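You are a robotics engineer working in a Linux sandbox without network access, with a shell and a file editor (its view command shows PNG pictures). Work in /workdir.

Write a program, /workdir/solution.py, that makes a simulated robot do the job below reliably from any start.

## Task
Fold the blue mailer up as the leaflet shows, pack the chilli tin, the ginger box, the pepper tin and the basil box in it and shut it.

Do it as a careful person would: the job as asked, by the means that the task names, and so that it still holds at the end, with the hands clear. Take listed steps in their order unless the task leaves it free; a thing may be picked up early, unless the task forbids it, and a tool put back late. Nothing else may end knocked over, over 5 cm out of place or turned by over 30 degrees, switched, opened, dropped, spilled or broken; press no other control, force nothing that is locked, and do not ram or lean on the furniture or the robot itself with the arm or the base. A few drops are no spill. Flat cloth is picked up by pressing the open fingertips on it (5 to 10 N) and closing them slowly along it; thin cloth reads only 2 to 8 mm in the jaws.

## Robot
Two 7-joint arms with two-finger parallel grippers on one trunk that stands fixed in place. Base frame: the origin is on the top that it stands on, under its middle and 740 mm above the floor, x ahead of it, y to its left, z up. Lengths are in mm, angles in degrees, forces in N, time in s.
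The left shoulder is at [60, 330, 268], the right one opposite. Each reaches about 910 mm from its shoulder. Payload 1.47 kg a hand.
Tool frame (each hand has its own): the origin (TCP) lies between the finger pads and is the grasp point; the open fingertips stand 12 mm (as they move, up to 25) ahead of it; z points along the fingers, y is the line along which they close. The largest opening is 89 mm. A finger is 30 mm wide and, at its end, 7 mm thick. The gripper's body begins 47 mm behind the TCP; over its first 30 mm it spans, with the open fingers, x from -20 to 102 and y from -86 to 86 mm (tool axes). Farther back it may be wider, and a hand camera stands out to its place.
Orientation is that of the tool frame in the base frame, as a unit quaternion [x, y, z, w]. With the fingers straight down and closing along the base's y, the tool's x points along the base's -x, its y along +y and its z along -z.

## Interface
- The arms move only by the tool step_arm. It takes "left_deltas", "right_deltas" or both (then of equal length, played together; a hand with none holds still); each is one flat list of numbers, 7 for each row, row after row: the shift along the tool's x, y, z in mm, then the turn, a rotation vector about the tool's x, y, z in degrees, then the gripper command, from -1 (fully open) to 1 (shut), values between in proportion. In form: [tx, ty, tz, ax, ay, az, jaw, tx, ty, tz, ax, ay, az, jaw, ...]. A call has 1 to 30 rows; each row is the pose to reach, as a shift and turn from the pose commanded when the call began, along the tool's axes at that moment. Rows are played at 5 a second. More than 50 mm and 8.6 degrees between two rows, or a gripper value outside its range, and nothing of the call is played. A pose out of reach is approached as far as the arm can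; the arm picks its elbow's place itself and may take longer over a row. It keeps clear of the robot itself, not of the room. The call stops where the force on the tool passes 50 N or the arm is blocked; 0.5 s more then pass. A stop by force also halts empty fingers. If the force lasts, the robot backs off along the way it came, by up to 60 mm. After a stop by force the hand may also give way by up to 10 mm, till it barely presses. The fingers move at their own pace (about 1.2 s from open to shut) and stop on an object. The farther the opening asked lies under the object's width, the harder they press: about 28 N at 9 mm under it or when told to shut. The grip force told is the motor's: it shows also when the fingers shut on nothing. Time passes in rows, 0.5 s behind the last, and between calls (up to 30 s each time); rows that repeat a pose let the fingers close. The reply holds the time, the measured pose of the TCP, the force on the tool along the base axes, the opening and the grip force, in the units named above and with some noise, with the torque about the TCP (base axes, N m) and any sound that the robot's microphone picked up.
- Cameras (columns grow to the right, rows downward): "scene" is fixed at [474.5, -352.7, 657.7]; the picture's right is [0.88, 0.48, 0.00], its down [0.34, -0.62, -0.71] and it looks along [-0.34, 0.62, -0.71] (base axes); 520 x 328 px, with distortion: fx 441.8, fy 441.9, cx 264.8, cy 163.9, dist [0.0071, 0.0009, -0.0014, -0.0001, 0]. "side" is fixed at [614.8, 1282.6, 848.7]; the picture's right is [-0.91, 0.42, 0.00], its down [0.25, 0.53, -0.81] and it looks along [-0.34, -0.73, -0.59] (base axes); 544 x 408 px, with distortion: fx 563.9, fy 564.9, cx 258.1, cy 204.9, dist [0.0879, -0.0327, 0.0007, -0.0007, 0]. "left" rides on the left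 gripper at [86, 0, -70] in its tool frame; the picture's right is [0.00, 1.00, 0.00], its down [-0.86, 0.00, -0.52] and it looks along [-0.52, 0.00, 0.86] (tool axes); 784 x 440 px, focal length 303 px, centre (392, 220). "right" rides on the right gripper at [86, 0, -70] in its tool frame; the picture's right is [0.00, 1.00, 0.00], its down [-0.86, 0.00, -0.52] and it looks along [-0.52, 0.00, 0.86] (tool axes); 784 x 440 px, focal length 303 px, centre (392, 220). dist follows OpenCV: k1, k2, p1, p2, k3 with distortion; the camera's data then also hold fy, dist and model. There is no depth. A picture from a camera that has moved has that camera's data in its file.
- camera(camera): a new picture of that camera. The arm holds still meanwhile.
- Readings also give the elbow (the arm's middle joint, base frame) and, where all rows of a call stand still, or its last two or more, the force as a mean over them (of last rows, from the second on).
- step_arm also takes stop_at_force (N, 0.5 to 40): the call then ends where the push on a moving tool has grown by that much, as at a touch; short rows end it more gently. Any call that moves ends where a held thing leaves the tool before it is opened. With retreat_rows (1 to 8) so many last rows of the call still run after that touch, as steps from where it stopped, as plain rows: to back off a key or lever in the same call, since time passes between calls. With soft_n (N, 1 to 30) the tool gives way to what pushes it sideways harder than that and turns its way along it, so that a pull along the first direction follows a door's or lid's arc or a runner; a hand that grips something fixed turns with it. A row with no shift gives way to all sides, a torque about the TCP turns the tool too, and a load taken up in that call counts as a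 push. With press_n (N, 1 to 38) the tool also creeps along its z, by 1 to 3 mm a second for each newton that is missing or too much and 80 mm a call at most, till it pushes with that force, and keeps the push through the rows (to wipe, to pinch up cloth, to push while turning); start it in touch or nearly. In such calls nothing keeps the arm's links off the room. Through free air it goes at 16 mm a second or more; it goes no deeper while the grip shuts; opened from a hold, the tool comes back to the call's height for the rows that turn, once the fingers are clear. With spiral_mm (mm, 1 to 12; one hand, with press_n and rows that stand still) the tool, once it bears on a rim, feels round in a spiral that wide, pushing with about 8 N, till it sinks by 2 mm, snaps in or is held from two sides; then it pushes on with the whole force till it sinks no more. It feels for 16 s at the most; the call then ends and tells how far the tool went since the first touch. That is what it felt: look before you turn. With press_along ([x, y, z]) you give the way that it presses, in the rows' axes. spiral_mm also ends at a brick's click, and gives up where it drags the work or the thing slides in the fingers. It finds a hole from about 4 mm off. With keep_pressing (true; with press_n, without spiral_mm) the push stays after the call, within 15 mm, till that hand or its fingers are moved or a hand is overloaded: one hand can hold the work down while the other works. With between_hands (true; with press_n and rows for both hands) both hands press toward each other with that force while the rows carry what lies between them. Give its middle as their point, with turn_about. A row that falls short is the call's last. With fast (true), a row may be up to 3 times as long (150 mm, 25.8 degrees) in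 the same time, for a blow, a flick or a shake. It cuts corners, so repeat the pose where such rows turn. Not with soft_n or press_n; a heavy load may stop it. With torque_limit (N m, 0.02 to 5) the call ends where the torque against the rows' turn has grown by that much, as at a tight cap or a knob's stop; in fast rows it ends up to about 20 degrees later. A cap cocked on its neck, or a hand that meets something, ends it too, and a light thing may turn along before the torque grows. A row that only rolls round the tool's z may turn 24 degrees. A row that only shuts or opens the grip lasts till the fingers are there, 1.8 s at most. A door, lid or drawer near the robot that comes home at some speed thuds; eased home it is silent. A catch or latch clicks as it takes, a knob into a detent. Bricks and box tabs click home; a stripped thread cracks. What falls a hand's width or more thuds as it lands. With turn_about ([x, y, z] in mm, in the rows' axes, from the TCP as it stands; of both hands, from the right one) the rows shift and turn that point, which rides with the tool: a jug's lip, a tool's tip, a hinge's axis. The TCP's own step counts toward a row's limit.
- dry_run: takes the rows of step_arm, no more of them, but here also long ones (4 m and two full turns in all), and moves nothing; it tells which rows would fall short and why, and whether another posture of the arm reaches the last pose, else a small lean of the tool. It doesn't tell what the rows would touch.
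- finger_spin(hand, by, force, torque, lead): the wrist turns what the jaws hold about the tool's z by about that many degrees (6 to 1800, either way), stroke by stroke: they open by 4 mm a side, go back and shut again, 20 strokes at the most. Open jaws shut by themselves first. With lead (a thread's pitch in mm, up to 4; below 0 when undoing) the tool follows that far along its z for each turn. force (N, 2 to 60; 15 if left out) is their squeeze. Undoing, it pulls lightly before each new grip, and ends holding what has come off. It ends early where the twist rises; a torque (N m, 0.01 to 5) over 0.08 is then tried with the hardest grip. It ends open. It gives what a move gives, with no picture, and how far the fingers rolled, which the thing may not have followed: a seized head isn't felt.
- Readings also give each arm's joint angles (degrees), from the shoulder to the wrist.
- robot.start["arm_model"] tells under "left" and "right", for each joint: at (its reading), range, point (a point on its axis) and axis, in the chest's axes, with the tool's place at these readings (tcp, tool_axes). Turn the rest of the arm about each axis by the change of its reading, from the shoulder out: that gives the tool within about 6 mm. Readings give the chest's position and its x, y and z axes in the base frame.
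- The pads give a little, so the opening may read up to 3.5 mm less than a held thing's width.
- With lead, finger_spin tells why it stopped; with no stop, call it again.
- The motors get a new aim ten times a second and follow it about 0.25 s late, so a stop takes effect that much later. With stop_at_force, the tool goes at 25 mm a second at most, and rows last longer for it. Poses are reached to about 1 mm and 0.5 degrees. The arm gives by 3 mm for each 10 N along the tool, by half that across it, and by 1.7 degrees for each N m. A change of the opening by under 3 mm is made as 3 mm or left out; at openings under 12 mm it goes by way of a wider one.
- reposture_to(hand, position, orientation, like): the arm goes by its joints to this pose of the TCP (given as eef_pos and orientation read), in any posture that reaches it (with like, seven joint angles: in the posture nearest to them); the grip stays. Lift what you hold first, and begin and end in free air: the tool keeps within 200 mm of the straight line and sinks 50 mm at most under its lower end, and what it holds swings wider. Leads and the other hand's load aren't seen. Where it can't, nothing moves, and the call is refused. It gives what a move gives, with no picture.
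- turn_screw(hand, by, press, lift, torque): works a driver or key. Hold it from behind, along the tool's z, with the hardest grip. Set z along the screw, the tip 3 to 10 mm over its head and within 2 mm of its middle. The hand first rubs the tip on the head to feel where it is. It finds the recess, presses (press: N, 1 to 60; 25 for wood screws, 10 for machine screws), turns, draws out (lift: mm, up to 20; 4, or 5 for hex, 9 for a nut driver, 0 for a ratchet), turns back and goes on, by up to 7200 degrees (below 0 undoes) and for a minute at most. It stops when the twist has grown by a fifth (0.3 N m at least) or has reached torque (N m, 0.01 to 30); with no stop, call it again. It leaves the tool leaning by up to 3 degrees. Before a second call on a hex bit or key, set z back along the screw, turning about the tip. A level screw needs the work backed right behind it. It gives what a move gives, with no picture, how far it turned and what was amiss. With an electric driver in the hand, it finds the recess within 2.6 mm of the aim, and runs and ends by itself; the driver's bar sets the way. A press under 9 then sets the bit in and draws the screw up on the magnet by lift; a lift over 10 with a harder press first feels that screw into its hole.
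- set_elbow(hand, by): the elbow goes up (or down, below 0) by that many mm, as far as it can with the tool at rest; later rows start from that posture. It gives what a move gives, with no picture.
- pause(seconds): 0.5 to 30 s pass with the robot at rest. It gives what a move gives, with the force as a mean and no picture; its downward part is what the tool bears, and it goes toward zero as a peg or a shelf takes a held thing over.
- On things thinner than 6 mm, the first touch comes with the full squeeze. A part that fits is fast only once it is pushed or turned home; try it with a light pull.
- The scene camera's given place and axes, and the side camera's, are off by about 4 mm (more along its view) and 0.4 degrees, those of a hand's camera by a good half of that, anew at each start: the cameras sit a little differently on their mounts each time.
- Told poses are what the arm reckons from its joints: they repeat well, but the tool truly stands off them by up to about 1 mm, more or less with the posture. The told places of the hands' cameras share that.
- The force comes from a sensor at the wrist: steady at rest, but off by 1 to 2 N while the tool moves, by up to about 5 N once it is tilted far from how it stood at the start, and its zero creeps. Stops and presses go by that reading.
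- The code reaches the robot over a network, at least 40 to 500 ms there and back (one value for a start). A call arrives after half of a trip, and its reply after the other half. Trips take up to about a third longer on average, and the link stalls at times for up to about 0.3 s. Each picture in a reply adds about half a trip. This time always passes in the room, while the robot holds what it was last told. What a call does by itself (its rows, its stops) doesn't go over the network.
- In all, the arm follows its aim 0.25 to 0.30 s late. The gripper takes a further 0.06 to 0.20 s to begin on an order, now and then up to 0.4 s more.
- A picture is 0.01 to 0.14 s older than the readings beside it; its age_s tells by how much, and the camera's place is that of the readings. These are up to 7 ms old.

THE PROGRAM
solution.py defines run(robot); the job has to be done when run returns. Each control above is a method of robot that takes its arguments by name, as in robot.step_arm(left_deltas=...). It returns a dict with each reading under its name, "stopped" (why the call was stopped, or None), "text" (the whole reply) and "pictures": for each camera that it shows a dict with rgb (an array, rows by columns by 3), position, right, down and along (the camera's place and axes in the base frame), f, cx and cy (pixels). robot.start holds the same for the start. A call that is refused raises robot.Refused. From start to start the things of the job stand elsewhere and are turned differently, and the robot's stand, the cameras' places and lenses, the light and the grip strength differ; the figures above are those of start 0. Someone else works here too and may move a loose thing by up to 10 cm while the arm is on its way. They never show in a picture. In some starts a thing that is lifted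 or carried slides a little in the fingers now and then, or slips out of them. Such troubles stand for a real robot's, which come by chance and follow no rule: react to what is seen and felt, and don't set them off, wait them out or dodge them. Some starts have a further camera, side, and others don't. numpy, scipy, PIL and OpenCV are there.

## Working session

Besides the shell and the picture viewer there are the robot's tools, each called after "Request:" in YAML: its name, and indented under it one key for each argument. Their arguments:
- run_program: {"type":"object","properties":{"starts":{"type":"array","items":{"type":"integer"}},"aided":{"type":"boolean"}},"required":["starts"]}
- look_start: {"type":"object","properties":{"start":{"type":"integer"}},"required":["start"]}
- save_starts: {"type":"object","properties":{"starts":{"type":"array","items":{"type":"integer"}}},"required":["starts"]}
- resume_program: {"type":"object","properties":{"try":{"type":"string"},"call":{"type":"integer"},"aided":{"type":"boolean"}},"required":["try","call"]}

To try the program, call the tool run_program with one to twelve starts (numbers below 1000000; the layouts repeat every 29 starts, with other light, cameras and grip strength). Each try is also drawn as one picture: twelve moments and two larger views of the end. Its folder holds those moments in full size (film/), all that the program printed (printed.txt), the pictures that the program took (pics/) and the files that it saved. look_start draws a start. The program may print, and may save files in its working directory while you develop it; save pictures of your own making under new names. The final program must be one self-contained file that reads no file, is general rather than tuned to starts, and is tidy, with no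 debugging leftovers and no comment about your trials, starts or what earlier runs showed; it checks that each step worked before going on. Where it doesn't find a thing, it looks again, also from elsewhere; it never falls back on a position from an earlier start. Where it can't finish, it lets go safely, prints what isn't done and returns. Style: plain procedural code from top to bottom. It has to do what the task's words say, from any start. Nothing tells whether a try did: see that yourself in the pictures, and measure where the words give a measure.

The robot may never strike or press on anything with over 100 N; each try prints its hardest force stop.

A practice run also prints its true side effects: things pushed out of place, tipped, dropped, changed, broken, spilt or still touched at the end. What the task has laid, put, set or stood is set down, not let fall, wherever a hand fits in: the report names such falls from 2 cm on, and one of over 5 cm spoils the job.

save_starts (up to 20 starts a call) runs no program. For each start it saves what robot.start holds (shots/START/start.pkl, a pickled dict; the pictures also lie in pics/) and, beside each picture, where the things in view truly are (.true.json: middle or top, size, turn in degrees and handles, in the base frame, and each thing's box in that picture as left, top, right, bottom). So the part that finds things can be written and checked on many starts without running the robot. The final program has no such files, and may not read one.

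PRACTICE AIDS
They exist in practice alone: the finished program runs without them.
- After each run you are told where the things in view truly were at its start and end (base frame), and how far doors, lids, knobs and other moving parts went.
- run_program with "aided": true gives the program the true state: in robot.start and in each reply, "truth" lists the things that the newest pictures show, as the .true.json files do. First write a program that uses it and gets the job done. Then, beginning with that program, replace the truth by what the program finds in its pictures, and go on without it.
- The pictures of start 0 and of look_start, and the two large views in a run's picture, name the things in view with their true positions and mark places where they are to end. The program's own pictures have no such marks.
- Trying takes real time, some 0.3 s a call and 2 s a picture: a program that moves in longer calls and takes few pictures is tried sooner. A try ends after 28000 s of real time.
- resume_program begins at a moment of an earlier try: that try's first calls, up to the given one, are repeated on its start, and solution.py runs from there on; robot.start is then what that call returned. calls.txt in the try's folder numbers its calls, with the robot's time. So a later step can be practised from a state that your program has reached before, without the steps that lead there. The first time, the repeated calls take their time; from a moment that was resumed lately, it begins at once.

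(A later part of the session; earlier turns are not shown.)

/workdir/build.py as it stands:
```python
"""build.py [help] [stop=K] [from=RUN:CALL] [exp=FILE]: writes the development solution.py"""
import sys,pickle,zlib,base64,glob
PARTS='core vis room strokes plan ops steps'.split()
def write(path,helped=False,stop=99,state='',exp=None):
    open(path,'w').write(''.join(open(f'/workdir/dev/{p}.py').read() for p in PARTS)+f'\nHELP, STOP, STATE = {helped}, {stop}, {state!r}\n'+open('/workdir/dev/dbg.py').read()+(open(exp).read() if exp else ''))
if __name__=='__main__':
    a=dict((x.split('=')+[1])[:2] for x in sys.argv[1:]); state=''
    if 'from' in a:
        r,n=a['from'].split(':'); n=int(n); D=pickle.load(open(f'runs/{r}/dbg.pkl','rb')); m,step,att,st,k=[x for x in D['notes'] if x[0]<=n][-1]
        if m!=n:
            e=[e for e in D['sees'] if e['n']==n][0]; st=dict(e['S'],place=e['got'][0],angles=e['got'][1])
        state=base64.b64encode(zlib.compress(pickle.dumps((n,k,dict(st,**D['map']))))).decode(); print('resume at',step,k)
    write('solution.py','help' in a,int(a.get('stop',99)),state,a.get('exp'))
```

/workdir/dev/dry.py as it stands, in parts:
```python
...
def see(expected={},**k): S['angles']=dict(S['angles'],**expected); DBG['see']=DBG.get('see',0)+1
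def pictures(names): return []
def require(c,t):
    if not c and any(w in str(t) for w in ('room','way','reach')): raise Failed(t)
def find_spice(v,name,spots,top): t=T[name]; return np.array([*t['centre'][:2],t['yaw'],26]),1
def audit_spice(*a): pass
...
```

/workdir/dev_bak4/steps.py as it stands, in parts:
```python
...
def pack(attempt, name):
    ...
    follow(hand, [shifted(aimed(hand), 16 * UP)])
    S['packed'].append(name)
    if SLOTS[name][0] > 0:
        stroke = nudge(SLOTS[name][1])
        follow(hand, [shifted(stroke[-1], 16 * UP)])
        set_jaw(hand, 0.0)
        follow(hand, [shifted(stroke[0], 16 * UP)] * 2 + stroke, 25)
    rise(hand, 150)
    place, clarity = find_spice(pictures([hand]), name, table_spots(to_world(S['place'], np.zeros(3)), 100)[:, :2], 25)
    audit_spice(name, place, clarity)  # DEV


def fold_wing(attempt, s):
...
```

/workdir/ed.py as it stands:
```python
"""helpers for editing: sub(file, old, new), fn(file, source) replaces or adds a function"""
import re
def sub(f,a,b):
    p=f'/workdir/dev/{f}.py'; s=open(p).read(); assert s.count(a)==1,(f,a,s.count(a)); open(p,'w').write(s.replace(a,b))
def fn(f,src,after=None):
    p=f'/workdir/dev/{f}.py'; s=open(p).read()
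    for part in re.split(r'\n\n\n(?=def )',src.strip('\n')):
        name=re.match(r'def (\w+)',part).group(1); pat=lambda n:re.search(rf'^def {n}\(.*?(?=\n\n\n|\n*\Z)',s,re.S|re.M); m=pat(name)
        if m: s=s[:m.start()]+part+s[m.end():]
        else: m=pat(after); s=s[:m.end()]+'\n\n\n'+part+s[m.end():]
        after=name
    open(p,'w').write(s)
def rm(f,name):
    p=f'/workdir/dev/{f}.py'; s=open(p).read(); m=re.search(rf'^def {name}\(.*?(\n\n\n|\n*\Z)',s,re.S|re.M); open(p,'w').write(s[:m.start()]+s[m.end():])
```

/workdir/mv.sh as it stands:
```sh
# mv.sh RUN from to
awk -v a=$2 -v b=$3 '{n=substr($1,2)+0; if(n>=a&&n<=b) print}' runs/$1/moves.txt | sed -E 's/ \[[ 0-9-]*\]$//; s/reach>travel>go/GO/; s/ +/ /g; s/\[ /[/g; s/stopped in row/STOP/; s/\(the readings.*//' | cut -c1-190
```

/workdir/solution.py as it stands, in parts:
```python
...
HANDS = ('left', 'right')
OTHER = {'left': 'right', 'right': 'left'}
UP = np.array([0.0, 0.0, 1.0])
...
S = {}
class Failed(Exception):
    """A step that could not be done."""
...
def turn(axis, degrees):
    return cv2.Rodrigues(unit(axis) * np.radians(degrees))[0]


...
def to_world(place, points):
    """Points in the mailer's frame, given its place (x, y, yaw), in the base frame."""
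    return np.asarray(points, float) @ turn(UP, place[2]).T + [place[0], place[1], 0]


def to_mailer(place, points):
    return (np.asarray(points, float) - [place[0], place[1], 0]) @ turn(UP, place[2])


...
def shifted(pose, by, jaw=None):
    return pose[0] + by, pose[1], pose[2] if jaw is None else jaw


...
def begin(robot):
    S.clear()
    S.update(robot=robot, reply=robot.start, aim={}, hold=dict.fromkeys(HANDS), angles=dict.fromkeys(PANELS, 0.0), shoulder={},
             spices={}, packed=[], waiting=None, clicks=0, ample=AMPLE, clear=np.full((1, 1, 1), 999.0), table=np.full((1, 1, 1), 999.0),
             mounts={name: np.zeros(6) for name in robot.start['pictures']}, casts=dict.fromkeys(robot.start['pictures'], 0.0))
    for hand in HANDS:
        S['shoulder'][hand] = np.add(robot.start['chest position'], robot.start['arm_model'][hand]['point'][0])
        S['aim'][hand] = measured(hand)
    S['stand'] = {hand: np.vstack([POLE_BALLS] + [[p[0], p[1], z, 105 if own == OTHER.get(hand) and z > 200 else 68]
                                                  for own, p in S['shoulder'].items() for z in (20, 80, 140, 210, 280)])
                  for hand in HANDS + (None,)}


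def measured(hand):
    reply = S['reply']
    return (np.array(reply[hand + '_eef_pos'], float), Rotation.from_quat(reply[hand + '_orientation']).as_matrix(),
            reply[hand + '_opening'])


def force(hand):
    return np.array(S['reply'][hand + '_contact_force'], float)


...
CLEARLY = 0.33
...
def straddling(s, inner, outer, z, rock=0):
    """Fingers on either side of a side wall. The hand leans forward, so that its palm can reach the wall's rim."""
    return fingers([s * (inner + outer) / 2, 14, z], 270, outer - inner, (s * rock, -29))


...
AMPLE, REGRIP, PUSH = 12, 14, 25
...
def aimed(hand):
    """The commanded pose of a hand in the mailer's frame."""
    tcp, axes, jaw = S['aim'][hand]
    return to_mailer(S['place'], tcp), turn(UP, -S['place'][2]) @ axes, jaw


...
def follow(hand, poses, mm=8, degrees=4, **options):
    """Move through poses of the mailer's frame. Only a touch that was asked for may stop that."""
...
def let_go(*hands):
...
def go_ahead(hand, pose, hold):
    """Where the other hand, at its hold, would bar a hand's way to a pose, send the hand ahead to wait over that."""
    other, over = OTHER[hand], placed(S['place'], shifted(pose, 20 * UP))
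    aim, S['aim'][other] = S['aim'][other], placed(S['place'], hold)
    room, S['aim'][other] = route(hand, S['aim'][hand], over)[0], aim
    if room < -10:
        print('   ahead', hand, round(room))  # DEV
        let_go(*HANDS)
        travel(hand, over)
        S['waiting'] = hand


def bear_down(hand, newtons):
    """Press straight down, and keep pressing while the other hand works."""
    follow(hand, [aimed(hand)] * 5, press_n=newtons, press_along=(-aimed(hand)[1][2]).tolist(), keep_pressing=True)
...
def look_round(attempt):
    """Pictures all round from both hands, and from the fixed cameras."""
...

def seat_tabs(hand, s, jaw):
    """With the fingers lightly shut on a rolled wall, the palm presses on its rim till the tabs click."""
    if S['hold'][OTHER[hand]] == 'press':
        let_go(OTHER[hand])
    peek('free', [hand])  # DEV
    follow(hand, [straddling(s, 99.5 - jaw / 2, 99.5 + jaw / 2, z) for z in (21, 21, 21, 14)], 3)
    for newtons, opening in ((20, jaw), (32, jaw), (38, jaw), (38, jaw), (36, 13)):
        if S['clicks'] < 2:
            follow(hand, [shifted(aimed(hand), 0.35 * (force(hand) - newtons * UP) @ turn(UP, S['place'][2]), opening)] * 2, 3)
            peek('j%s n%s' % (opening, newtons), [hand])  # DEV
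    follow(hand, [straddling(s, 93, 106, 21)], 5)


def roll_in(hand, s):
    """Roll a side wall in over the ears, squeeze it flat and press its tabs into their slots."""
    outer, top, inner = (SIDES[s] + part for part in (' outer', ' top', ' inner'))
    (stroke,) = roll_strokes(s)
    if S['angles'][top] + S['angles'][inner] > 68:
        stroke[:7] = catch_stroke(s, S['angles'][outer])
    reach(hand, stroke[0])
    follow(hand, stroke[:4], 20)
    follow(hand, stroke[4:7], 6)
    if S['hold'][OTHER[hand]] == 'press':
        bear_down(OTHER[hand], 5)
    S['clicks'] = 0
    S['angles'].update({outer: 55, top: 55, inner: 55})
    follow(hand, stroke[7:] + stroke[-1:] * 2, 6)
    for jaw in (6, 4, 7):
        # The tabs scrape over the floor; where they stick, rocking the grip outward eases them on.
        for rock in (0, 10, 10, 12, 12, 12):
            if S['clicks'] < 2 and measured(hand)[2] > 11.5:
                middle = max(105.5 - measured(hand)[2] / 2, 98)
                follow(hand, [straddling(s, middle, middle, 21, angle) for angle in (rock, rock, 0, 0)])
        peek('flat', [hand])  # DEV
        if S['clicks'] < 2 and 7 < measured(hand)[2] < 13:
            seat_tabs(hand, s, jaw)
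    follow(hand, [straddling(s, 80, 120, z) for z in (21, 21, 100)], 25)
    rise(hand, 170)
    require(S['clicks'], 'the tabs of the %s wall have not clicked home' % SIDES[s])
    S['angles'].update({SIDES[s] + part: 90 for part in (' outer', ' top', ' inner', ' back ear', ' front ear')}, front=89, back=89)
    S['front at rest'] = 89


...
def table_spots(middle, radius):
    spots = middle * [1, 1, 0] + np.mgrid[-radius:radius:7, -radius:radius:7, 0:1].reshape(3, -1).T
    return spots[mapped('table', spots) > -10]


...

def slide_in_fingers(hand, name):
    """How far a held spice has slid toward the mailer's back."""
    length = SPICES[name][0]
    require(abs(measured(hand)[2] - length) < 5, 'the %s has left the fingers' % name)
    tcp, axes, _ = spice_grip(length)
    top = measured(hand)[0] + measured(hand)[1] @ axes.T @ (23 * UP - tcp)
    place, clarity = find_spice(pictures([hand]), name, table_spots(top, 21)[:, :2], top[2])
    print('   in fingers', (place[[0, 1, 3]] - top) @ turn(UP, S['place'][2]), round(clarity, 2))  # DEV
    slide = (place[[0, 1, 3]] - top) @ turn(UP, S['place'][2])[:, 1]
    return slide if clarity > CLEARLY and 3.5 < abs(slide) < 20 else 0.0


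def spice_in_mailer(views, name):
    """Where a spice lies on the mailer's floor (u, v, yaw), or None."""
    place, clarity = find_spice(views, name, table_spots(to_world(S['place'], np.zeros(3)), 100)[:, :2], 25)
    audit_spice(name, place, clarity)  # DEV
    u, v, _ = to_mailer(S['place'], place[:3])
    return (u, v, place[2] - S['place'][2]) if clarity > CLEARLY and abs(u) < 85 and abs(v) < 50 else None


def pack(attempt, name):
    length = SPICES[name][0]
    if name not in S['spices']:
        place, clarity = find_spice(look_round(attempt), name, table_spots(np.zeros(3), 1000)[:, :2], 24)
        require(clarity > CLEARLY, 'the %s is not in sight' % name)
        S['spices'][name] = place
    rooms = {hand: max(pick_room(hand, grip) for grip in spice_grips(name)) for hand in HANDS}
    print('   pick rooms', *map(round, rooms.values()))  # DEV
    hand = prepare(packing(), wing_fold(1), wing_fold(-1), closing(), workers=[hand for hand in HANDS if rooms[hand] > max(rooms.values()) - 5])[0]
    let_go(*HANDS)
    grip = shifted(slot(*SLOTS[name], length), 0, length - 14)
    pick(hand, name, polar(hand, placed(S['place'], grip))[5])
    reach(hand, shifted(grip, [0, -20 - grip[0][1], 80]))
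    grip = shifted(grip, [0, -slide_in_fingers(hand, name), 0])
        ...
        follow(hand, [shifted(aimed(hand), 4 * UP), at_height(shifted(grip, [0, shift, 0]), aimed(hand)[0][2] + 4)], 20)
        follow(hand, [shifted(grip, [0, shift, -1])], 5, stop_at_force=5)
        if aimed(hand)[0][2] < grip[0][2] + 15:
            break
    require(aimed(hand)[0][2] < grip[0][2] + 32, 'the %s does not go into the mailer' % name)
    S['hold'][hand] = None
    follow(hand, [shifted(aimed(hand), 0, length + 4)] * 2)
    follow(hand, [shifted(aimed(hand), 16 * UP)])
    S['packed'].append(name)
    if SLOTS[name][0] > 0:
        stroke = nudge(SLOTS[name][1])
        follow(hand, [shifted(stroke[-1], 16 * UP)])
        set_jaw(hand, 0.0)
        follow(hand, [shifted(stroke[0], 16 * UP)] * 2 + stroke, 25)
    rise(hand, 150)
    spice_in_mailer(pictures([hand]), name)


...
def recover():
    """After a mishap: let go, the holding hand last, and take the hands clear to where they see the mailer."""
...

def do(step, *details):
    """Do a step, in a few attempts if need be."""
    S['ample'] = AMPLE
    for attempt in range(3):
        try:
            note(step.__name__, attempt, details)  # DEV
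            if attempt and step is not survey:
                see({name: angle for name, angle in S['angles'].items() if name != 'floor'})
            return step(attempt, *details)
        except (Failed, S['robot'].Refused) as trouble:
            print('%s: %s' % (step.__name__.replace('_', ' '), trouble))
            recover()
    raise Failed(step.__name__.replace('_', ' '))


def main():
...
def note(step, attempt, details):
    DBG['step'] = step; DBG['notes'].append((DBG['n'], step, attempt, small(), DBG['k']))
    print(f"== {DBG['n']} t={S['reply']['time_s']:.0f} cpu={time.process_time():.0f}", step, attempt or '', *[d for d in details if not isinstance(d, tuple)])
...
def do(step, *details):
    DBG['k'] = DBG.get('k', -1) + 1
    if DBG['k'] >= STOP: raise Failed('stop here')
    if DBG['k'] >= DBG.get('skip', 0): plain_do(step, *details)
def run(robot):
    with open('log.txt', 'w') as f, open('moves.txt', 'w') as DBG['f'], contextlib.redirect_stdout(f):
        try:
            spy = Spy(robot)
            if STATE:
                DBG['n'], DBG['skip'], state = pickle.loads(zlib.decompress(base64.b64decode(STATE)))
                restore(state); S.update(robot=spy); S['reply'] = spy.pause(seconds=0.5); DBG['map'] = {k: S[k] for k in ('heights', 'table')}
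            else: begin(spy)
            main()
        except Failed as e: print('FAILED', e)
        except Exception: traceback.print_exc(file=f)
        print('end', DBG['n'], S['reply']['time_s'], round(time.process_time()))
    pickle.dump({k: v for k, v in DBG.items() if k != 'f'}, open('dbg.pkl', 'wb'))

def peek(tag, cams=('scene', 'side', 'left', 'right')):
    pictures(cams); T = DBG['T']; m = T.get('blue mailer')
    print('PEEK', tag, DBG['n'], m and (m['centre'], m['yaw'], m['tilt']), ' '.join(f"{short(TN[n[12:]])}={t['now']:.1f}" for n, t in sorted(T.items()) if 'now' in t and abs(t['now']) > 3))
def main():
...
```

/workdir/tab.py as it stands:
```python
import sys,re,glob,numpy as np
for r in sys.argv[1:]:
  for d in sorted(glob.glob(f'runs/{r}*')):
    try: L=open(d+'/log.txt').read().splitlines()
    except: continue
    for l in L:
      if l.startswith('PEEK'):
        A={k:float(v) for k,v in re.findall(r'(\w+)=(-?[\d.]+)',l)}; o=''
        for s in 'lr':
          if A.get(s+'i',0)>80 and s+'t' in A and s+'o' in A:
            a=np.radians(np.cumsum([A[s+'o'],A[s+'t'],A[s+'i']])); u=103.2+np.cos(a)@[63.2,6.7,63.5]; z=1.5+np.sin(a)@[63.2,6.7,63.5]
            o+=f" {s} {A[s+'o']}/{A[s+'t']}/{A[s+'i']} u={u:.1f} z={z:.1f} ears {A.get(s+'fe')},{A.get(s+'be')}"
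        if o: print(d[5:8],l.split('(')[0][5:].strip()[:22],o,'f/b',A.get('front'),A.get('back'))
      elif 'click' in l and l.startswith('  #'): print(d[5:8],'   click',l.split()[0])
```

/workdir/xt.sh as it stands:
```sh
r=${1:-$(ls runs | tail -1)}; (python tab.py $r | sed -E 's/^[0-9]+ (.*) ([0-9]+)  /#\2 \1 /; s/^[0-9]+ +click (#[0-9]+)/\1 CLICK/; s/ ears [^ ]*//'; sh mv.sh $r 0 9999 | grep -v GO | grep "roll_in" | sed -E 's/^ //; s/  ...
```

```bash
cd /workdir && sh xt.sh
```

```text
#423 r [-110.7 14.6 63.4] F [-1.4 -1.1 -0.3]  op 52.4 
#424 r [-90.2 14. 69.9] F [-1.1 -0.7 0.2]  op 47.6 
#425 l [102.7 1.6 40.9] F [0.7 -0.7 6.2]  op 21.2 
#426 r [-99.8 14.4 20.8] F [-3.1 -0.4 0.2]  op 9.2 g28 
#427 flat l 90.1/66.6/113.4 u=97.0 z=3.9 f/b None None
#428 l [103.2 3.3 59.1] F [0.8 -0.7 -0.1]  op 20.0 
#429 free l 90.1/66.6/113.4 u=97.0 z=3.9 f/b None None
#430 r [-99.3 13.5 19.2] F [-4.3 1. 11.8]  op 9.2 g7 
#431 r [-99.2 13.3 17.7] F [-3.1 1.4 16.1]  op 9.6 g7 
#432 j6 n20 l 89.8/74.8/105.4 u=97.0 z=3.0 f/b None None
#433 CLICK
#433 r [-99. 12.6 16. ] F [-5.2 2.7 23.6]  op 9.6 g8 ['heard: click, click']
#434 j6 n32 l 89.7/81.1/99.2 u=96.9 z=2.3 f/b None None
#435 r [-99.8 13.6 21.4] F [-1.2 -0.7 0.4]  op 12.8 
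#436 flat l 89.6/81.1/98.1 u=95.7 z=2.3 f/b None None
#437 flat l 89.6/81.1/98.1 u=95.7 z=2.3 f/b None None
#438 r [-100.6 13.9 99.8] F [-1. -0.5 0.2]  op 40.0 
#439 r [-100.5 13.9 147.8] F [-1.1 -0.4 -0.1]  op 40.0 
   plan 20 right (array([102. ,   3.1,  79.5]), 0) [0 0]
end 443 644.7 29
```

```bash
cd /workdir && cat dev/vis.py dev/room.py
```

```text
# ---------------------------------------------------------------- pictures

BLUE, WARM, WOOD = 0.25, -0.25, -0.58


def prepared(name, shot):
    """A picture made ready for measuring. Its tone is high on blue card and low on wood and cut edges."""
    rgb, f, centre = np.ascontiguousarray(shot['rgb']), shot['f'], np.array([shot['cx'], shot['cy']]) - 0.5
    if shot.get('dist') is not None:
        lens, plain = (np.array([[f, 0, centre[0]], [0, fy, centre[1]], [0, 0, 1]]) for fy in (shot['fy'], f))
        rgb = cv2.undistort(rgb, lens, np.array(shot['dist'], float), None, plain)
    rgb = cv2.GaussianBlur(np.float32(rgb), (0, 0), 0.6) + 3
    arms = [arm_room(hand, *measured(hand))[0] for hand in HANDS]
    balls = np.vstack([(arm[:8] if hand == name else arm) + [0, 0, 0, 4] for hand, arm in zip(HANDS, arms)] + [S['stand'][None]])
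    return dict(name=name, rgb=rgb, tone=np.log(rgb[..., 2] / rgb[..., 0]), f=f, centre=centre, balls=balls,
                eye=np.array(shot['position'], float), axes=np.array([shot['right'], shot['down'], shot['along']], float))


def pictures(names):
    return [prepared(name, S['robot'].camera(camera=name)['pictures'][name]) for name in names if name in S['mounts']]


def project(view, points, mount=None):
    """Where points of the base frame lie in a picture, allowing for the shift and turn of the camera on its mount."""
    mount = S['mounts'][view['name']] if mount is None else mount
    local = (points - view['eye']) @ (cv2.Rodrigues(np.radians(mount[3:]))[0] @ view['axes']).T - mount[:3]
    return np.where(local[..., 2:] > 20, view['f'] * local[..., :2] / np.maximum(local[..., 2:], 20) + view['centre'], -999.0)


def sample(image, pixels):
    """An image's values at an array of pixels (rows by columns by 2); NaN outside it."""
    return cv2.remap(image, np.float32(pixels), None, cv2.INTER_LINEAR, borderValue=(np.nan,) * 3)


def tone_at(view, pixels):
    return sample(view['tone'], pixels) - S['casts'][view['name']]


def behind_robot(view, points):
    rays, centres = points - view['eye'], view['balls'][:, :3] - view['eye']
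    length = np.linalg.norm(rays, axis=-1, keepdims=True)
    ahead = rays / length @ centres.T
    nearest = np.clip(ahead, 0, length)
    return (np.sum(centres ** 2, 1) - 2 * nearest * ahead + nearest ** 2 < view['balls'][:, 3] ** 2).any(-1)


# ---------------------------------------------------------------- finding the mailer

def blank_edges():
    """Points along the panels' outlines: their panel's number, place, outward way and whether the card is cut there."""
    found = []
    for k, (name, (parent, _, _, outline)) in enumerate(PANELS.items()):
        joined = [np.float32(panel[3]) for other, panel in PANELS.items() if other == parent or panel[0] == name]
        for a, b in zip(np.array(outline), np.roll(outline, -1, 0)):
            out, count = unit([b[1] - a[1], a[0] - b[0]]), int(np.linalg.norm(b - a) / 6)
            for point in np.linspace(a, b, count + 2)[1:-1]:
                cut = all(cv2.pointPolygonTest(other, tuple(point + out), False) < 0 for other in joined)
                found.append([k, *point, 1.5, *out, 0, cut])
    found = np.array(found)
    return found[:, 0].astype(int), found[:, 1:4], found[:, 4:7], found[:, 7] > 0


EDGE_PANEL, EDGE_POINT, EDGE_OUT, EDGE_CUT = blank_edges()
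PANEL_AT = np.full((640, 640), -1, np.int8)
for _k, _panel in enumerate(PANELS.values()):
    cv2.fillPoly(PANEL_AT, [np.int32(np.round(_panel[3])) + 320], _k)


def world_frames(place, angles):
    """The axes and shifts (arrays) that carry each flat panel to its place in the base frame."""
    frames = panel_frames(angles)
    return turn(UP, place[2]) @ np.array([frames[name][0] for name in PANELS]), to_world(place, [frames[name][1] for name in PANELS])


def carried(frames, panels, points):
    return np.einsum('nij,nj->ni', frames[0][panels], points) + frames[1][panels]


def card_along(eye, frames, points):
    """How far behind each point (before it, below 0) the line of sight through it first meets card."""
    axes, shifts = frames
    start, rays = np.einsum('pij,pi->pj', axes, eye - shifts)[:, None], unit(points - eye) @ axes
    far = (1.5 - start[..., 2]) / np.where(abs(rays[..., 2]) < 1e-6, 1e-6, rays[..., 2])
    cell = np.clip(np.round(start + far[..., None] * rays) + 320, 0, 639).astype(int)
    hit = (PANEL_AT[cell[..., 1], cell[..., 0]] == np.arange(len(axes))[:, None]) & (far > 0)
    return np.where(hit, far, 9999).min(0) - np.linalg.norm(points - eye, axis=1)


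def edges_in(view, frames):
    """The edge points where a picture should pass from blue to brown: their numbers, flat places, pixels and outward ways."""
    axes = frames[0][EDGE_PANEL]
    sight = unit(np.einsum('nij,ni->nj', axes, view['eye'] - carried(frames, EDGE_PANEL, EDGE_POINT)))
    facing, side = sight[:, 2:], np.sum(sight * EDGE_OUT, 1, keepdims=True)
    face = np.sign(facing) * UP
    outward = unit(EDGE_OUT * abs(facing) - face * side)
    flat = EDGE_POINT + 1.5 * np.where(EDGE_CUT[:, None], face, outward)
    points, beside, beyond, inside, rim = (carried(frames, EDGE_PANEL, flat + by) for by in (
        0, np.cross(EDGE_OUT, UP), 4.5 * outward, -4 * outward, EDGE_OUT - 3 * face))
    pixels = project(view, points)
    normals = unit(project(view, beside) - pixels) @ [[0, 1], [-1, 0]]
    normals *= np.sign(np.sum(normals * (project(view, beyond) - pixels), 1, keepdims=True))
    depth = card_along(view['eye'], frames, np.vstack([points, beyond, inside, rim])).reshape(4, -1)
    strip = EDGE_CUT & (depth[3] > 0) & (3 * side[:, 0] * view['f'] > 2 * np.linalg.norm(points - view['eye'], axis=1))
    within = ((pixels > 4) & (pixels < np.array(view['tone'].shape[::-1]) - 5)).all(1)
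    shown = within & (depth[0] > -1) & (depth[2] < 999) & ((depth[1] > 999) | strip) & ~behind_robot(view, points)
    shown &= EDGE_CUT | (abs(facing[:, 0]) > 0.15)
    return np.flatnonzero(shown), flat[shown], pixels[shown], normals[shown]


def edge_offsets(view, pixels, normals, reach):
    """How many pixels outward of each given one the nearest end of blue lies; NaN where there is none."""
    if not len(pixels):
        return np.zeros(0)
    ts = np.arange(-reach - 3, reach + 4.0)
    line, along = pixels[:, None] + ts[:, None] * normals[:, None], (normals @ [[0, 1], [-1, 0]])[:, None]
    rgb = sum(sample(view['rgb'], line + k * along) for k in (-3, -1.5, 0, 1.5, 3)) / 5
    tone = np.log(rgb[..., 2] / rgb[..., 0]) - S['casts'][view['name']]
    windows = np.lib.stride_tricks.sliding_window_view(tone, 6, 1)
    blue, brown = windows[..., :3].max(-1), windows[..., 3:].min(-1)
    level = (blue + brown) / 2
    ends = (blue > BLUE) & (brown < 0.05) & (blue - brown > 0.4) & (windows[..., 2] >= level) & (windows[..., 3] < level)
    offsets = np.where(ends, ts[2:-3] + (windows[..., 2] - level) / np.maximum(windows[..., 2] - windows[..., 3], 1e-6), 999)
    nearest = offsets[np.arange(len(pixels)), abs(offsets).argmin(1)]
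    return np.where(nearest < 999, nearest, np.nan)


def fit(views, place, angles, slack, reaches=(16, 10, 6, 4, 3), calibrate=()):
    """Fit the mailer's place, and the angles named in slack (degrees of leeway), to the edges in some pictures.

    The mounts of the cameras in calibrate are fitted as well. Returns place, angles and the place's uncertainty in mm.
    """
    def unpack(x):
        mounts = dict(zip(calibrate, x[3 + len(slack):].reshape(-1, 6)))
        return x[:3], dict(angles, **dict(zip(slack, x[3:]))), mounts

    def pixels_at(x, found):
        where, folds, mounts = unpack(x)
        frames = world_frames(where, folds)
        return np.concatenate([np.sum(project(view, carried(frames, EDGE_PANEL[ks], flat), mounts.get(view['name'])) * normals, 1)
                               for view, (ks, flat, _, normals) in zip(views, found)])

    x = np.r_[place, [angles.get(name, 0.0) for name in slack], np.ravel([S['mounts'][name] for name in calibrate])]
    prior = np.r_[x[:3 + len(slack)], np.zeros(6 * len(calibrate))]
    stiffness = np.r_[30, 30, 15, list(slack.values()), [2, 2, 3, 0.22, 0.22, 0.22] * len(calibrate)] ** -2.0
    for reach in reaches:
        where, folds, mounts = unpack(x)
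        S['mounts'].update(mounts)
        found = [edges_in(view, world_frames(where, folds)) for view in views]
        offsets = np.concatenate([edge_offsets(view, edges[2], edges[3], reach) for view, edges in zip(views, found)])
        now = pixels_at(x, found)
        slopes = np.stack([(pixels_at(x + 0.05 * way, found) - now) / 0.05 for way in np.eye(len(x))], 1)
        slopes, offsets, step = slopes[np.isfinite(offsets)], offsets[np.isfinite(offsets)], 0 * x
        for scale in (reach, reach / 2, reach / 4, reach / 4):
            weights = 0.1 / (1 + ((offsets - slopes @ step) / scale) ** 2)
            normal = slopes.T * weights @ slopes + np.diag(stiffness)
            step = np.linalg.solve(normal, slopes.T * weights @ offsets + stiffness * (prior - x))
        x = x + step
    where, folds, mounts = unpack(x)
    S['mounts'].update(mounts)
    return where, folds, np.sqrt(np.diag(np.linalg.inv(normal))[:3] @ [1, 1, 4])


def agreement(views, place, angles):
    """How many of the mailer's edge points the pictures should show, and how many of them they do."""
    frames = world_frames(place, angles)
    offsets = np.concatenate([edge_offsets(view, *edges_in(view, frames)[2:], 3) for view in views])
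    return len(offsets), np.sum(abs(offsets) < 2.5)


def blueness(view, points):
    """1 where a picture shows blue at a point, -1 where it shows wood and about 0 where it can't tell."""
    tone = tone_at(view, project(view, points))
    return np.where(np.isnan(tone), 0, np.where(tone > BLUE, 1, np.where(tone < WARM, -1, -0.15)))


def mailer_points(angles, panels=PANELS):
    frames = panel_frames(angles)
    return np.vstack([GRIDS[name] @ frames[name][0].T + frames[name][1] for name in panels])


def climb(scores, places, sizes):
    """Of some places the best, after the better ones have been improved by ever smaller random steps."""
    random = np.random.default_rng(0)
    for count, size in zip((120, 120, 60, 30, 10, 5, 3), sizes):
        places = places[np.argsort(-np.hstack([scores(places[k:k + 4000]) for k in range(0, len(places), 4000)]))[:count]]
        tries = places[:, None] + random.normal(0, 1, (len(places), 16, len(size))) * size * (np.arange(16) > 0)[:, None]
        places = tries[np.arange(len(places)), scores(tries.reshape(-1, len(size))).reshape(-1, 16).argmax(1)]
    return places[scores(places).argmax()]


def search(views, middle, spread):
    """The place, within spread of middle, where the mailer as it is folded now covers most blue and least wood."""
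    points = mailer_points(S['angles'])[::2]
    return climb(lambda places: sum(blueness(view, points_at(places, points)).mean(1) for view in views),
                 middle + np.random.default_rng(0).uniform(-1, 1, (6000, 3)) * spread, np.outer((30, 20, 12, 7, 4, 2), (1, 1, 0.4)))


# ---------------------------------------------------------------- finding the spices
# Each spice: its length, and how much darker its top is than the label on it, in the logarithms of red, green and blue.

SPICES = {'chilli tin': (70, (0.1, 0.95, 0.95)), 'ginger box': (75, (0.03, 0.18, 0.9)),
          'pepper tin': (70, (1.1, 1.1, 1.0)), 'basil box': (75, (1.0, 0.45, 0.85))}
CLEARLY = 0.33


def label_scores(views, name, places):
    """For each picture, how well a spice's label and the colour round it fit at some places (x, y, yaw, height of the top)."""
    length, hue = SPICES[name][0], np.eye(3, dtype=np.float32) - 0.22
    colour = np.float32(SPICES[name][1]) @ hue
    edges = [((u * length, s * 12.7, 0), (0, s, 0)) for s in SIDES for u in (-0.3, 0, 0.3)]
    edges += [((s * 0.41 * length, v, 0), (s * 0.6, 0, 0)) for s in SIDES for v in (-7, 7)]
    points = points_at(places, np.array([np.add(point, np.multiply(out, by)) for point, out in edges for by in (-5, -3, -1.3, 1.5, 4, 7)]))
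    points[..., 2], scores = places[:, 3:], []
    for view in views:
        label, border = np.log(sample(view['rgb'], project(view, points))).reshape(-1, len(edges), 2, 3, 3).mean(3).transpose(2, 0, 1, 3)
        step = (label - border) @ hue / (colour @ colour)
        match = np.tanh(2 * (step @ colour - 1.2 * np.linalg.norm(np.cross(step, colour), axis=-1))).clip(-0.15)
        tint = np.ptp(label.mean(1) - np.multiply([0, 0.4, 1], S['casts'][view['name']] - 0.2), axis=-1)
        scores.append(np.nan_to_num((match.mean(1) + match.min(1)) / 2 - np.maximum(tint - 0.2, 0)).clip(-0.05))
    return np.array(scores)


def find_spice(views, name, spots, top):
    """The place of a spice that lies near one of some spots, and how clearly the best picture shows it there."""
    places = np.array([[x, y, yaw, top] for x, y in spots for yaw in range(0, 180, 20)])
    place = climb(lambda places: label_scores(views, name, places).sum(0) - ((places[:, 3] - top) / 25) ** 2, places,
                  np.outer((4, 3, 2, 1.3, 0.8, 0.5, 0.3), (1, 1, 2, 0.4)))
    return place, label_scores(views, name, place[None]).max()


# ---------------------------------------------------------------- the table and what stands on it

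CELL, CORNER = 10.0, np.array([-400.0, -1000.0, 0.0])
CELLS = np.dstack(np.mgrid[0:140, 0:200, 0:1][..., 0]) * CELL + CORNER
LEVELS = np.arange(0, 400, CELL)


def smoothness(view):
    """How far a picture looks like smooth wood (1) or rough floor (-1)."""
    light = np.log(view['rgb'].sum(-1))
    grain = np.sqrt(cv2.blur((cv2.GaussianBlur(light, (0, 0), 1) - cv2.GaussianBlur(light, (0, 0), 3)) ** 2, (9, 9)).clip(0))
    return np.clip((0.021 - grain) / 0.006, -1, 1)


def set_casts(views):
    """Take each camera's colour cast from the table round the mailer."""
    near = np.linalg.norm(CELLS - to_world(S['place'], [0, 90, 0]), axis=-1) < 450
    for name in S['casts']:
        tones = np.hstack([sample(cv2.blur(view['tone'], (5, 5)), project(view, CELLS))[
            near & (sample(smoothness(view), project(view, CELLS)) > 0) & ~behind_robot(view, CELLS)] for view in views if view['name'] == name])
        if np.sum(tones < WARM) > 200:
            S['casts'][name] = np.clip(np.percentile(tones[tones < WARM], 25) - WOOD, -0.2, 0.2)


def table_depth(wood):
    """How far each cell lies inside the rectangle that holds most wood and least floor."""
    best = -np.inf, None
    for yaw in range(90):
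        along = (CELLS @ turn(UP, yaw))[..., :2] / CELL
        bins, low, high = np.round(along).astype(int) + 150, np.array([0, 0]), np.array([299, 299])
        for k in (0, 1, 0, 1):
            within = (bins[..., 1 - k] >= low[1 - k]) & (bins[..., 1 - k] <= high[1 - k])
            sums = np.cumsum(np.bincount(bins[..., k][within], wood[within] - 0.02, 300))
            high[k] = np.argmax(sums - np.minimum.accumulate(sums))
            low[k] = np.argmin(sums[:high[k] + 1])
        if sums[high[1]] - sums[low[1]] > best[0]:
            best = sums[high[1]] - sums[low[1]], CELL * np.minimum(along + 149.5 - low, high - 149.5 - along).min(-1)
    return best[1]


def map_room(views):
    """Map the table top, and the distance to whatever hides table and floor in all the hands' pictures."""
    free, wood = np.zeros(LEVELS.shape + CELLS.shape[:2], bool), np.zeros(CELLS.shape[:2])
    for view in views:
        rgb = cv2.blur(view['rgb'], (3, 3))
        tone, green = np.log(rgb[..., 2] / rgb[..., 0]), np.log(rgb[..., 1] / rgb[..., 0])
        bare = np.float32((tone - S['casts'][view['name']] < WOOD + 0.16) & (abs(green - 0.42 * tone) < 0.13))
        bare = cv2.morphologyEx(bare, cv2.MORPH_OPEN, np.ones((9, 9)))
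        free |= [sample(bare, project(view, CELLS + z * UP)) > 0.5 for z in LEVELS]
        smooth = sample(cv2.erode(bare, np.ones((7, 7))) * smoothness(view), project(view, CELLS))
        wood += np.nan_to_num(smooth) * (500 / np.linalg.norm(CELLS - view['eye'], axis=-1)) ** 2
    flat = np.clip(np.round(to_mailer(S['place'], CELLS)).astype(int) + 320, 0, 639)
    blank = cv2.dilate(np.uint8(PANEL_AT[flat[..., 1], flat[..., 0]] >= 0), np.ones((3, 3))) > 0
    S['table'] = table_depth(np.where(blank, 1, np.clip(wood, -1, 1)))[..., None]
    heights = CELL * np.cumprod(~free & ~blank, 0).sum(0)
    for foot in (S['shoulder']['left'], S['shoulder']['right'], POLE_BALLS[0]):
        heights[np.linalg.norm(CELLS[..., :2] - foot[:2], axis=-1) < 100] = 0
    heights = cv2.morphologyEx(cv2.morphologyEx(heights, cv2.MORPH_CLOSE, np.ones((5, 5))), cv2.MORPH_OPEN, np.ones((5, 5)))
    S['clear'] = CELL * (distance_transform_edt(heights[..., None] <= np.arange(0, 600, CELL)) - 1)
    S['wood'], S['heights'] = wood, heights  # DEV


def mapped(name, points):
    """At points of the base frame: the distance to the nearest thing ('clear') or to the table's edge ('table')."""
    cells = np.clip(np.round((points[..., :3] - CORNER) / CELL).astype(int), 0, np.array(S[name].shape) - 1)
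    return S[name][cells[..., 0], cells[..., 1], cells[..., 2]]
```

```bash
cd /workdir && cat dev/plan.py; cat dev/dry.py | head -30
```

```text
# ---------------------------------------------------------------- where to work
# A task is (jobs, holds, rising): each job is a list of strokes that would do it, holds are the poses in which the other hand
# could hold the mailer meanwhile, and rising names the panels that need free air over them.

SPACING = np.array([20.0, 20.0, 10.0])
AMPLE, REGRIP, PUSH = 12, 14, 25
BLANK_MIDDLE = np.array([0.0, 72.0, 0.0])
FLOOR_CORNERS = np.array([[u, v, 0.0] for u in (-100, 100) for v in (-60, 60)])


def poses_at(places, poses):
    tcp, axes, jaw = stacked(poses)
    return points_at(places, tcp), Rotation.from_rotvec(np.radians(places[:, 2:]) * UP).as_matrix()[:, None] @ axes, jaw


def from_feet(points):
    """How far points lie from the stand's pole and the arms' bases. Flat card slides under these."""
    return np.min([np.hypot(points[..., 0] - foot[0], points[..., 1] - foot[1]) for foot in (POLE_BALLS[0], *S['shoulder'].values())], 0) - 70


def task_ways(places, task, worker):
    """For each place: the room that the best way of doing a task leaves, and the numbers of its hold and its strokes."""
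    (jobs, holds, rising), count = task, len(places)
    samples = [stroke[k] for job in jobs for stroke in job for k in np.linspace(0, len(stroke) - 1, 6).round().astype(int)]
    balls, room, roll = arm_room(worker, *poses_at(places, samples))
    room = room.reshape(count, -1, 6).min(2) - 200 * (abs(np.diff(roll.reshape(count, -1, 6))).max(2) > 180)
    panels = points_at(places, mailer_points(S['angles'], ['floor'] + rising))
    rooms = [room[:, :, None], mapped('table', points_at(places, FLOOR_CORNERS)).min(1)[:, None, None] + 12,
             np.minimum(from_feet(panels), mapped('clear', panels)).min(1)[:, None, None] + 12]
    if holds:
        held, held_room, _ = arm_room(OTHER[worker], *poses_at(places, holds))
        apart, hopeful = np.zeros(room.shape + (len(holds),)), np.minimum(room.max(1), held_room.max(1)) > -20
        apart[hopeful] = gap(balls[hopeful, :, None], held[hopeful, None]).reshape(-1, room.shape[1], 6, len(holds)).min(2)
        rooms += [apart, held_room[:, None]]
    cost = sum(np.exp(-np.clip(part, -300, 300) / 8) for part in rooms)
    costs = np.split(cost, np.cumsum([len(job) for job in jobs])[:-1], 1)
    change = [0.2 * (distance(aimed(OTHER[worker]), pose) > 16) for pose in holds] or 0
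    hold = (np.mean([part.min(1) for part in costs], 0) + change).argmin(1)
    costs = [part[np.arange(count), :, hold] for part in costs]
    return -8 * np.log(np.max([part.min(1) for part in costs], 0)), hold, np.array([part.argmin(1) for part in costs]).T


def best_way(place, task, workers):
    """The best way of doing a task at a place: its room, its worker, its hold and the numbers of its strokes."""
    ways = {worker: [part[0] for part in task_ways(place[None], task, worker)] for worker in workers}
    worker = max(workers, key=lambda hand: ways[hand][0] + 30 * bool(S['hold'][OTHER[hand]] and ways[hand][0] > S['ample']))
    return ways[worker][0], worker, task[1][ways[worker][1]] if task[1] else None, ways[worker][2]


def shortfall(places, task, workers):
    """For each place, what the lack of room for a task counts, in steps of the mailer's way."""
    room = np.max([task_ways(places, task, worker)[0] for worker in workers], 0)
    return np.interp(room, [-300, -12, 0, S['ample'], S['ample'] + 10], [3000, 500, 150, 12, 0])


def crowding(places):
    """For each place: what the mailer's nearness to other things counts, and how many of its points meet one or tip it off the table."""
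    frames = world_frames((0, 0, 0), S['angles'])
    outline = carried(frames, EDGE_PANEL, EDGE_POINT)[EDGE_CUT][::4]
    points = points_at(places, outline)
    feet = from_feet(points)
    clear = np.minimum(mapped('clear', points), np.where(outline[:, 2] > 8, feet, 999))
    depth = mapped('table', points_at(places, np.array([outline.mean(0), [0, 0, 0]]))).min(1)
    toll = np.maximum(25 - clear.min(1), 0) / 10 + np.maximum(-feet.min(1), 0) / 100
    return toll, np.sum(clear < 0, 1) + np.maximum(50 - depth, 0)


def pushes():
    """For each way of pushing the flat blank by its edge: the grips for it, and the places, in the blank's frame, that it goes through."""
    contacts = [((u, -124), 90) for u in (-130, -80, -40, 40, 80, 130)] + [((u, 300.5), 270) for u in (-50, 0, 50)]
    for s in SIDES:
        contacts += [((s * u, v), 90 + 90 * s) for u, v in ((156.5, -88), (234, -35), (234, 35), (156.5, 84), (145.5, 197), (87, 266))]
        contacts += [((s * 212, end * 56.6), 180 + 90 * end) for end in SIDES]
    for (u, v), way in contacts:
        inward = turn(UP, way)[:, 0]
        rate = np.cross([u, v, 0] - BLANK_MIDDLE, inward)[2] / 145
        path, spot = [], BLANK_MIDDLE
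        for yaw in np.degrees(5 * rate / 145 / np.hypot(1, rate)) * np.arange(23):
            path.append(spot - turn(UP, yaw) @ BLANK_MIDDLE + yaw * UP)
            spot = spot + turn(UP, yaw) @ inward * 5 / np.hypot(1, rate)
        for end in (8, 15, 23):
            yield [touching([u, v, 1], inward, camera) for camera in (0, 90, 180, 270)], np.array(path[:end])


def plan_pushes(task):
    """The fewest pushes, each a hand, a grip and some places, that bring the flat blank to a place with room for a task."""
    places, plans, seen, best = S['place'][None], [[]], set(), (np.inf, [])
    for depth in range(12):
        tolls, clashes = crowding(places)
        totals = PUSH * depth + 4 * tolls + np.hstack([shortfall(places[k:k + 32], task, HANDS) for k in range(0, len(places), 32)])
        if totals.min() < best[0]:
            best = totals.min(), plans[totals.argmin()]
        longer = []
        for grips, path in pushes() if best[0] > PUSH * (depth + 1.5) else ():
            paths = points_at(places, path) + places[:, None] * UP
            cells = [tuple(cell) for cell in np.round(paths[:, -1] / SPACING) % [999, 999, 36]]
            ks = np.flatnonzero([cell not in seen for cell in cells])
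            if len(ks):
                rooms = np.min([np.hstack([arm_room(hand, *poses_at(paths[ks, end], grips))[1] for hand in HANDS]) for end in (0, -1)], 0)
                free = np.maximum(crowding(paths[ks, -1])[1], crowding(paths[ks, len(path) // 2])[1]) <= clashes[ks]
                for k, room in zip(ks[free], rooms[free]):
                    if room.max() > 4 + 4 * bool(depth) and cells[k] not in seen:
                        seen.add(cells[k])
                        longer.append(plans[k] + [(HANDS[room.argmax() // 4], grips[room.argmax() % 4], paths[k])])
        print('   pushes', depth, len(places), round(totals.min()), places[totals.argmin()], round(time.process_time()))  # DEV
        if not longer:
            break
        places, plans = np.array([plan[-1][2][-1] for plan in longer]), longer
    return best[1]


def cheapest_ways(cells, tolls, able, held):
    """For each cell that can be reached from (0, 0, 0), cheapest first: the cost, the cell before it and the grips (bits) for the last leg."""
    number = {cell: k for k, cell in enumerate(map(tuple, cells.tolist()))}
    moves = [(*step.tolist(), np.linalg.norm(step * [1, 1, 1.2])) for step in np.argwhere(np.ones((3, 3, 3))) - 1 if step.any()]
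    cells, heap, found = list(number), [(0, number[0, 0, 0], None, held)], {}
    while heap:
        cost, k, before, grips = heapq.heappop(heap)
        if k not in found:
            found[k], (x, y, yaw) = (cost, before, grips), cells[k]
            for dx, dy, dyaw, length in moves:
                n = number.get((x + dx, y + dy, (yaw + dyaw) % 36))
                usable = n is not None and n not in found and able[k] & able[n]
                if usable:
                    heapq.heappush(heap, (cost + length * (1 + tolls[n]) + REGRIP * (not usable & grips), n, k, usable & grips or usable))
    return found


def plan_carry(tasks, workers):
    """The first leg, a hand, a grip on the front wall and some places, of the mailer's way to a better place for some tasks."""
    cells, grips = np.argwhere(np.ones((61, 91, 36))) - [30, 45, 0], front_grips()
    places = S['place'] + cells * SPACING
    cells = cells[(abs(places[:, 0] - 380) < 320) & (abs(places[:, 1]) < 520) & (mapped('table', places * [1, 1, 0]) > 10) | ~cells.any(1)]
    tolls, clashes = np.hstack([crowding(S['place'] + part * SPACING) for part in np.array_split(cells, 40)])
    free = clashes <= clashes[~cells.any(1)]
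    cells, tolls = cells[free], (tolls + 3 * clashes)[free]
    places, holders = S['place'] + cells * SPACING, [(hand, grip) for hand in HANDS for grip in grips]
    rooms = np.vstack([np.hstack([arm_room(hand, *poses_at(places[k:k + 64], grips))[1] for hand in HANDS]) for k in range(0, len(places), 64)])
    held = sum(1 << k for k, (hand, grip) in enumerate(holders) if holding(hand, 'front', grip))
    able = [sum(1 << int(k) for k in np.flatnonzero(row > 10 * cell.any())) for row, cell in zip(rooms, cells)]
    found = cheapest_ways(cells, tolls, able, held)
    order, best = list(found), (np.inf, None)
    for first in range(0, len(order), 16):
        ks = np.array(order[first:first + 16])
        totals = [found[k][0] + 3 * (k != order[0]) for k in ks] + 4 * tolls[ks]
        for n, task in enumerate(tasks):
            ks, totals = ks[totals < best[0]], totals[totals < best[0]]
            if len(ks):
                totals += np.minimum(shortfall(places[ks], task, HANDS if n else workers), 2 * REGRIP if n else np.inf)
        best = min([best, *zip(totals, ks)])
    way = [best[1]]
    while way[0] != order[0]:
        way.insert(0, found[way[0]][1])
    print('   way', len(cells), len(order), round(best[0]), round(found[best[1]][0]), len(way), places[way[-1]], round(time.process_time()))  # DEV
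    if len(way) == 1:
        return []
    end = 1
    while end + 1 < len(way) and found[way[end]][2] & found[way[end + 1]][2]:
        end += 1
    _, worker, hold, choice = best_way(places[way[-1]], tasks[0], workers)
    next_grips = {worker: tasks[0][0][0][choice[0]][0], OTHER[worker]: hold or grips[0]}
    k = max((k for k in range(len(holders)) if found[way[end]][2] >> k & 1),
            key=lambda k: min(rooms[way[:end + 1], k].min(), 60) + 60 * (distance(holders[k][1], next_grips[holders[k][0]]) < 1))
    return [(*holders[k], places[way[:end + 1]])]


"""The whole job on a kinematic stand-in, with a saved map."""
exec(open('dev/chk.py').read())
from mock import Mock
def fake_survey(attempt):
    for h in HANDS: rise(h,335); swing(h,lookouts(h,0)[-1])
fake_survey.__name__='survey'; survey=fake_survey
def see(expected={},**k): S['angles']=dict(S['angles'],**expected); DBG['see']=DBG.get('see',0)+1
def pictures(names): return []
def require(c,t):
    if not c and any(w in str(t) for w in ('room','way','reach')): raise Failed(t)
def find_spice(v,name,spots,top): t=T[name]; return np.array([*t['centre'][:2],t['yaw'],26]),1
def audit_spice(*a): pass
plain_go=go
def go(hand,pose):
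    r=route(hand,S['aim'][hand],pose)[0] if distance(S['aim'][hand],pose)>22 else 0
    if r<-12:
        f=f'/tmp/bad_{s}_{DBG["n"]}'; print('   BADROUTE',f,round(r)); pickle.dump((dict(small(),**{k:S[k] for k in ('heights','table','reply')}),hand,pose),open(f+'.pkl','wb'))
        cv2.imwrite(f+'.png',np.hstack([plan_view([S['place']],dict(S['aim'],**{hand:p})) for p in (S['aim'][hand],pose)]))
    plain_go(hand,pose)
for s in sys.argv[1:]:
    if '_' in s:
        D=pickle.load(open(f'runs/{s}/dbg.pkl','rb')); s=int(s.split('start')[1])%29; st=dict(D['map'],place=D['notes'][1][3]['place'])
    else: s=int(s); st={k:v for k,v in pickle.load(open(f'maps/{s}.pkl','rb')).items() if k in('place','table','heights')}
    print('########',s); T=tr.truth(s); DBG['f']=open('/tmp/moves.txt','w'); DBG['see']=DBG['n']=0; DBG['k']=-1
    begin(Spy(Mock(s))); restore(st); S['spices']={n:find_spice(0,n,0,0)[0] for n in SPICES}
    try: main()
    except Failed as e: print('FAILED',e)
    print('end',DBG['n'],DBG['see'],round(S['reply']['time_s']))
```

```bash
cd /workdir && python - <<'E'
from ed import *
fn('steps','''def seat_tabs(hand, s, jaw):
    """With the fingers lightly shut on a rolled wall, the palm presses on its rim till the tabs click."""
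    follow(hand, [straddling(s, 99.5 - jaw / 2, 99.5 + jaw / 2, z) for z in (21, 21, 21, 14)], 3)
    for newtons, opening in ((24, jaw), (34, jaw), (38, jaw), (38, jaw), (36, 13)):
        if S['clicks'] < 2:
            follow(hand, [shifted(aimed(hand), 0.35 * (force(hand) - newtons * UP) @ turn(UP, S['place'][2]), opening)] * 2, 3)
            peek('j%s n%s' % (opening, newtons), [hand])  # DEV
    follow(hand, [straddling(s, 93, 106, 21)], 5)''')
sub('steps','''        peek('flat', [hand])  # DEV
        if S['clicks'] < 2 and 7 < measured(hand)[2] < 13:
''','''        if S['clicks'] < 2 and 7 < measured(hand)[2] < 13:
            if S['hold'][OTHER[hand]] == 'press' or jaw != 6:
                let_go(OTHER[hand])
            peek('flat', [hand])  # DEV
''')
fn('steps','''def in_mailer(place):
    return (abs(to_mailer(S['place'], place[:3])[:2]) < (85, 50)).all()''','slide_in_fingers')
rm('steps','spice_in_mailer')
sub('steps','''        place, clarity = find_spice(look_round(attempt), name, table_spots(np.zeros(3), 1000)[:, :2], 24)
        require(clarity > CLEARLY, 'the %s is not in sight' % name)
''','''        let_go(*HANDS)
        place, clarity = find_spice(look_round(attempt), name, table_spots(np.zeros(3), 1000)[:, :2], 24)
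        audit_spice(name, place, clarity)  # DEV
        require(clarity > CLEARLY, 'the %s is not in sight' % name)
        if in_mailer(place):
            return
''')
sub('steps',"    S['packed'].append(name)\n","")
sub('core',"packed=[], ","")
sub('steps','''    spice_in_mailer(pictures([hand]), name)
''','''    place, clarity = find_spice(pictures([hand]), name, table_spots(to_world(S['place'], np.zeros(3)), 100)[:, :2], 25)
    audit_spice(name, place, clarity)  # DEV
    require(clarity > CLEARLY and in_mailer(place), 'the %s does not lie in the mailer' % name)
''')
fn('steps','''def do(step, *details):
    """Do a step, in a few attempts if need be."""
    S['ample'] = AMPLE
    for attempt in range(4):
        try:
            if attempt:
                recover()
            note(step.__name__, attempt, details)  # DEV
            if attempt and step is not survey:
                see({name: angle for name, angle in S['angles'].items() if name != 'floor'})
            return step(attempt, *details)
        except (Failed, S['robot'].Refused) as trouble:
            print('%s: %s' % (step.__name__.replace('_', ' '), trouble))
    raise Failed(step.__name__.replace('_', ' '))''')
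open('dev/end.py','w').write('''

def run(robot):
    begin(robot)
    try:
        main()
    except Failed as step:
        print('Not done: the step "%s" and those after it.' % step)
        try:
            recover()
        except (Failed, robot.Refused) as trouble:
            print('Not done: taking the hands clear (%s).' % trouble)
''')
open('final.py','w').write('''"""writes the final solution.py"""
import py_compile
text=''.join(open(f'/workdir/dev/{p}.py').read() for p in 'core vis room strokes plan ops steps end'.split())
open('/workdir/solution.py','w').write(''.join(l for l in text.splitlines(True) if '# DEV' not in l))
py_compile.compile('/workdir/solution.py',doraise=True)
''')
E
export OMP_NUM_THREADS=1 OPENBLAS_NUM_THREADS=1; python final.py; wc solution.py; (timeout 550 python dev/dry.py 11 15 > /tmp/d1.txt 2>&1 &  timeout 550 python dev/dry.py 27 20 28 > /tmp/d2.txt 2>&1; wait); grep -h "####\|FAILED\|^end\|BADROUTE\|Error\|: the" /tmp/d1.txt /tmp/d2.txt
```

```text
 1791 11553 87781 solution.py
######## 11
   BADROUTE /tmp/bad_11_20 -14
   BADROUTE /tmp/bad_11_41 -29
end 415 80 816
######## 15
   BADROUTE /tmp/bad_15_154 -19
end 387 74 758
######## 27
end 317 61 629
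######## 20
end 371 66 724
######## 28
   BADROUTE /tmp/bad_28_42 -29
end 445 74 876
```

```bash
cd /workdir && python build.py
```

```text
(no output)
```

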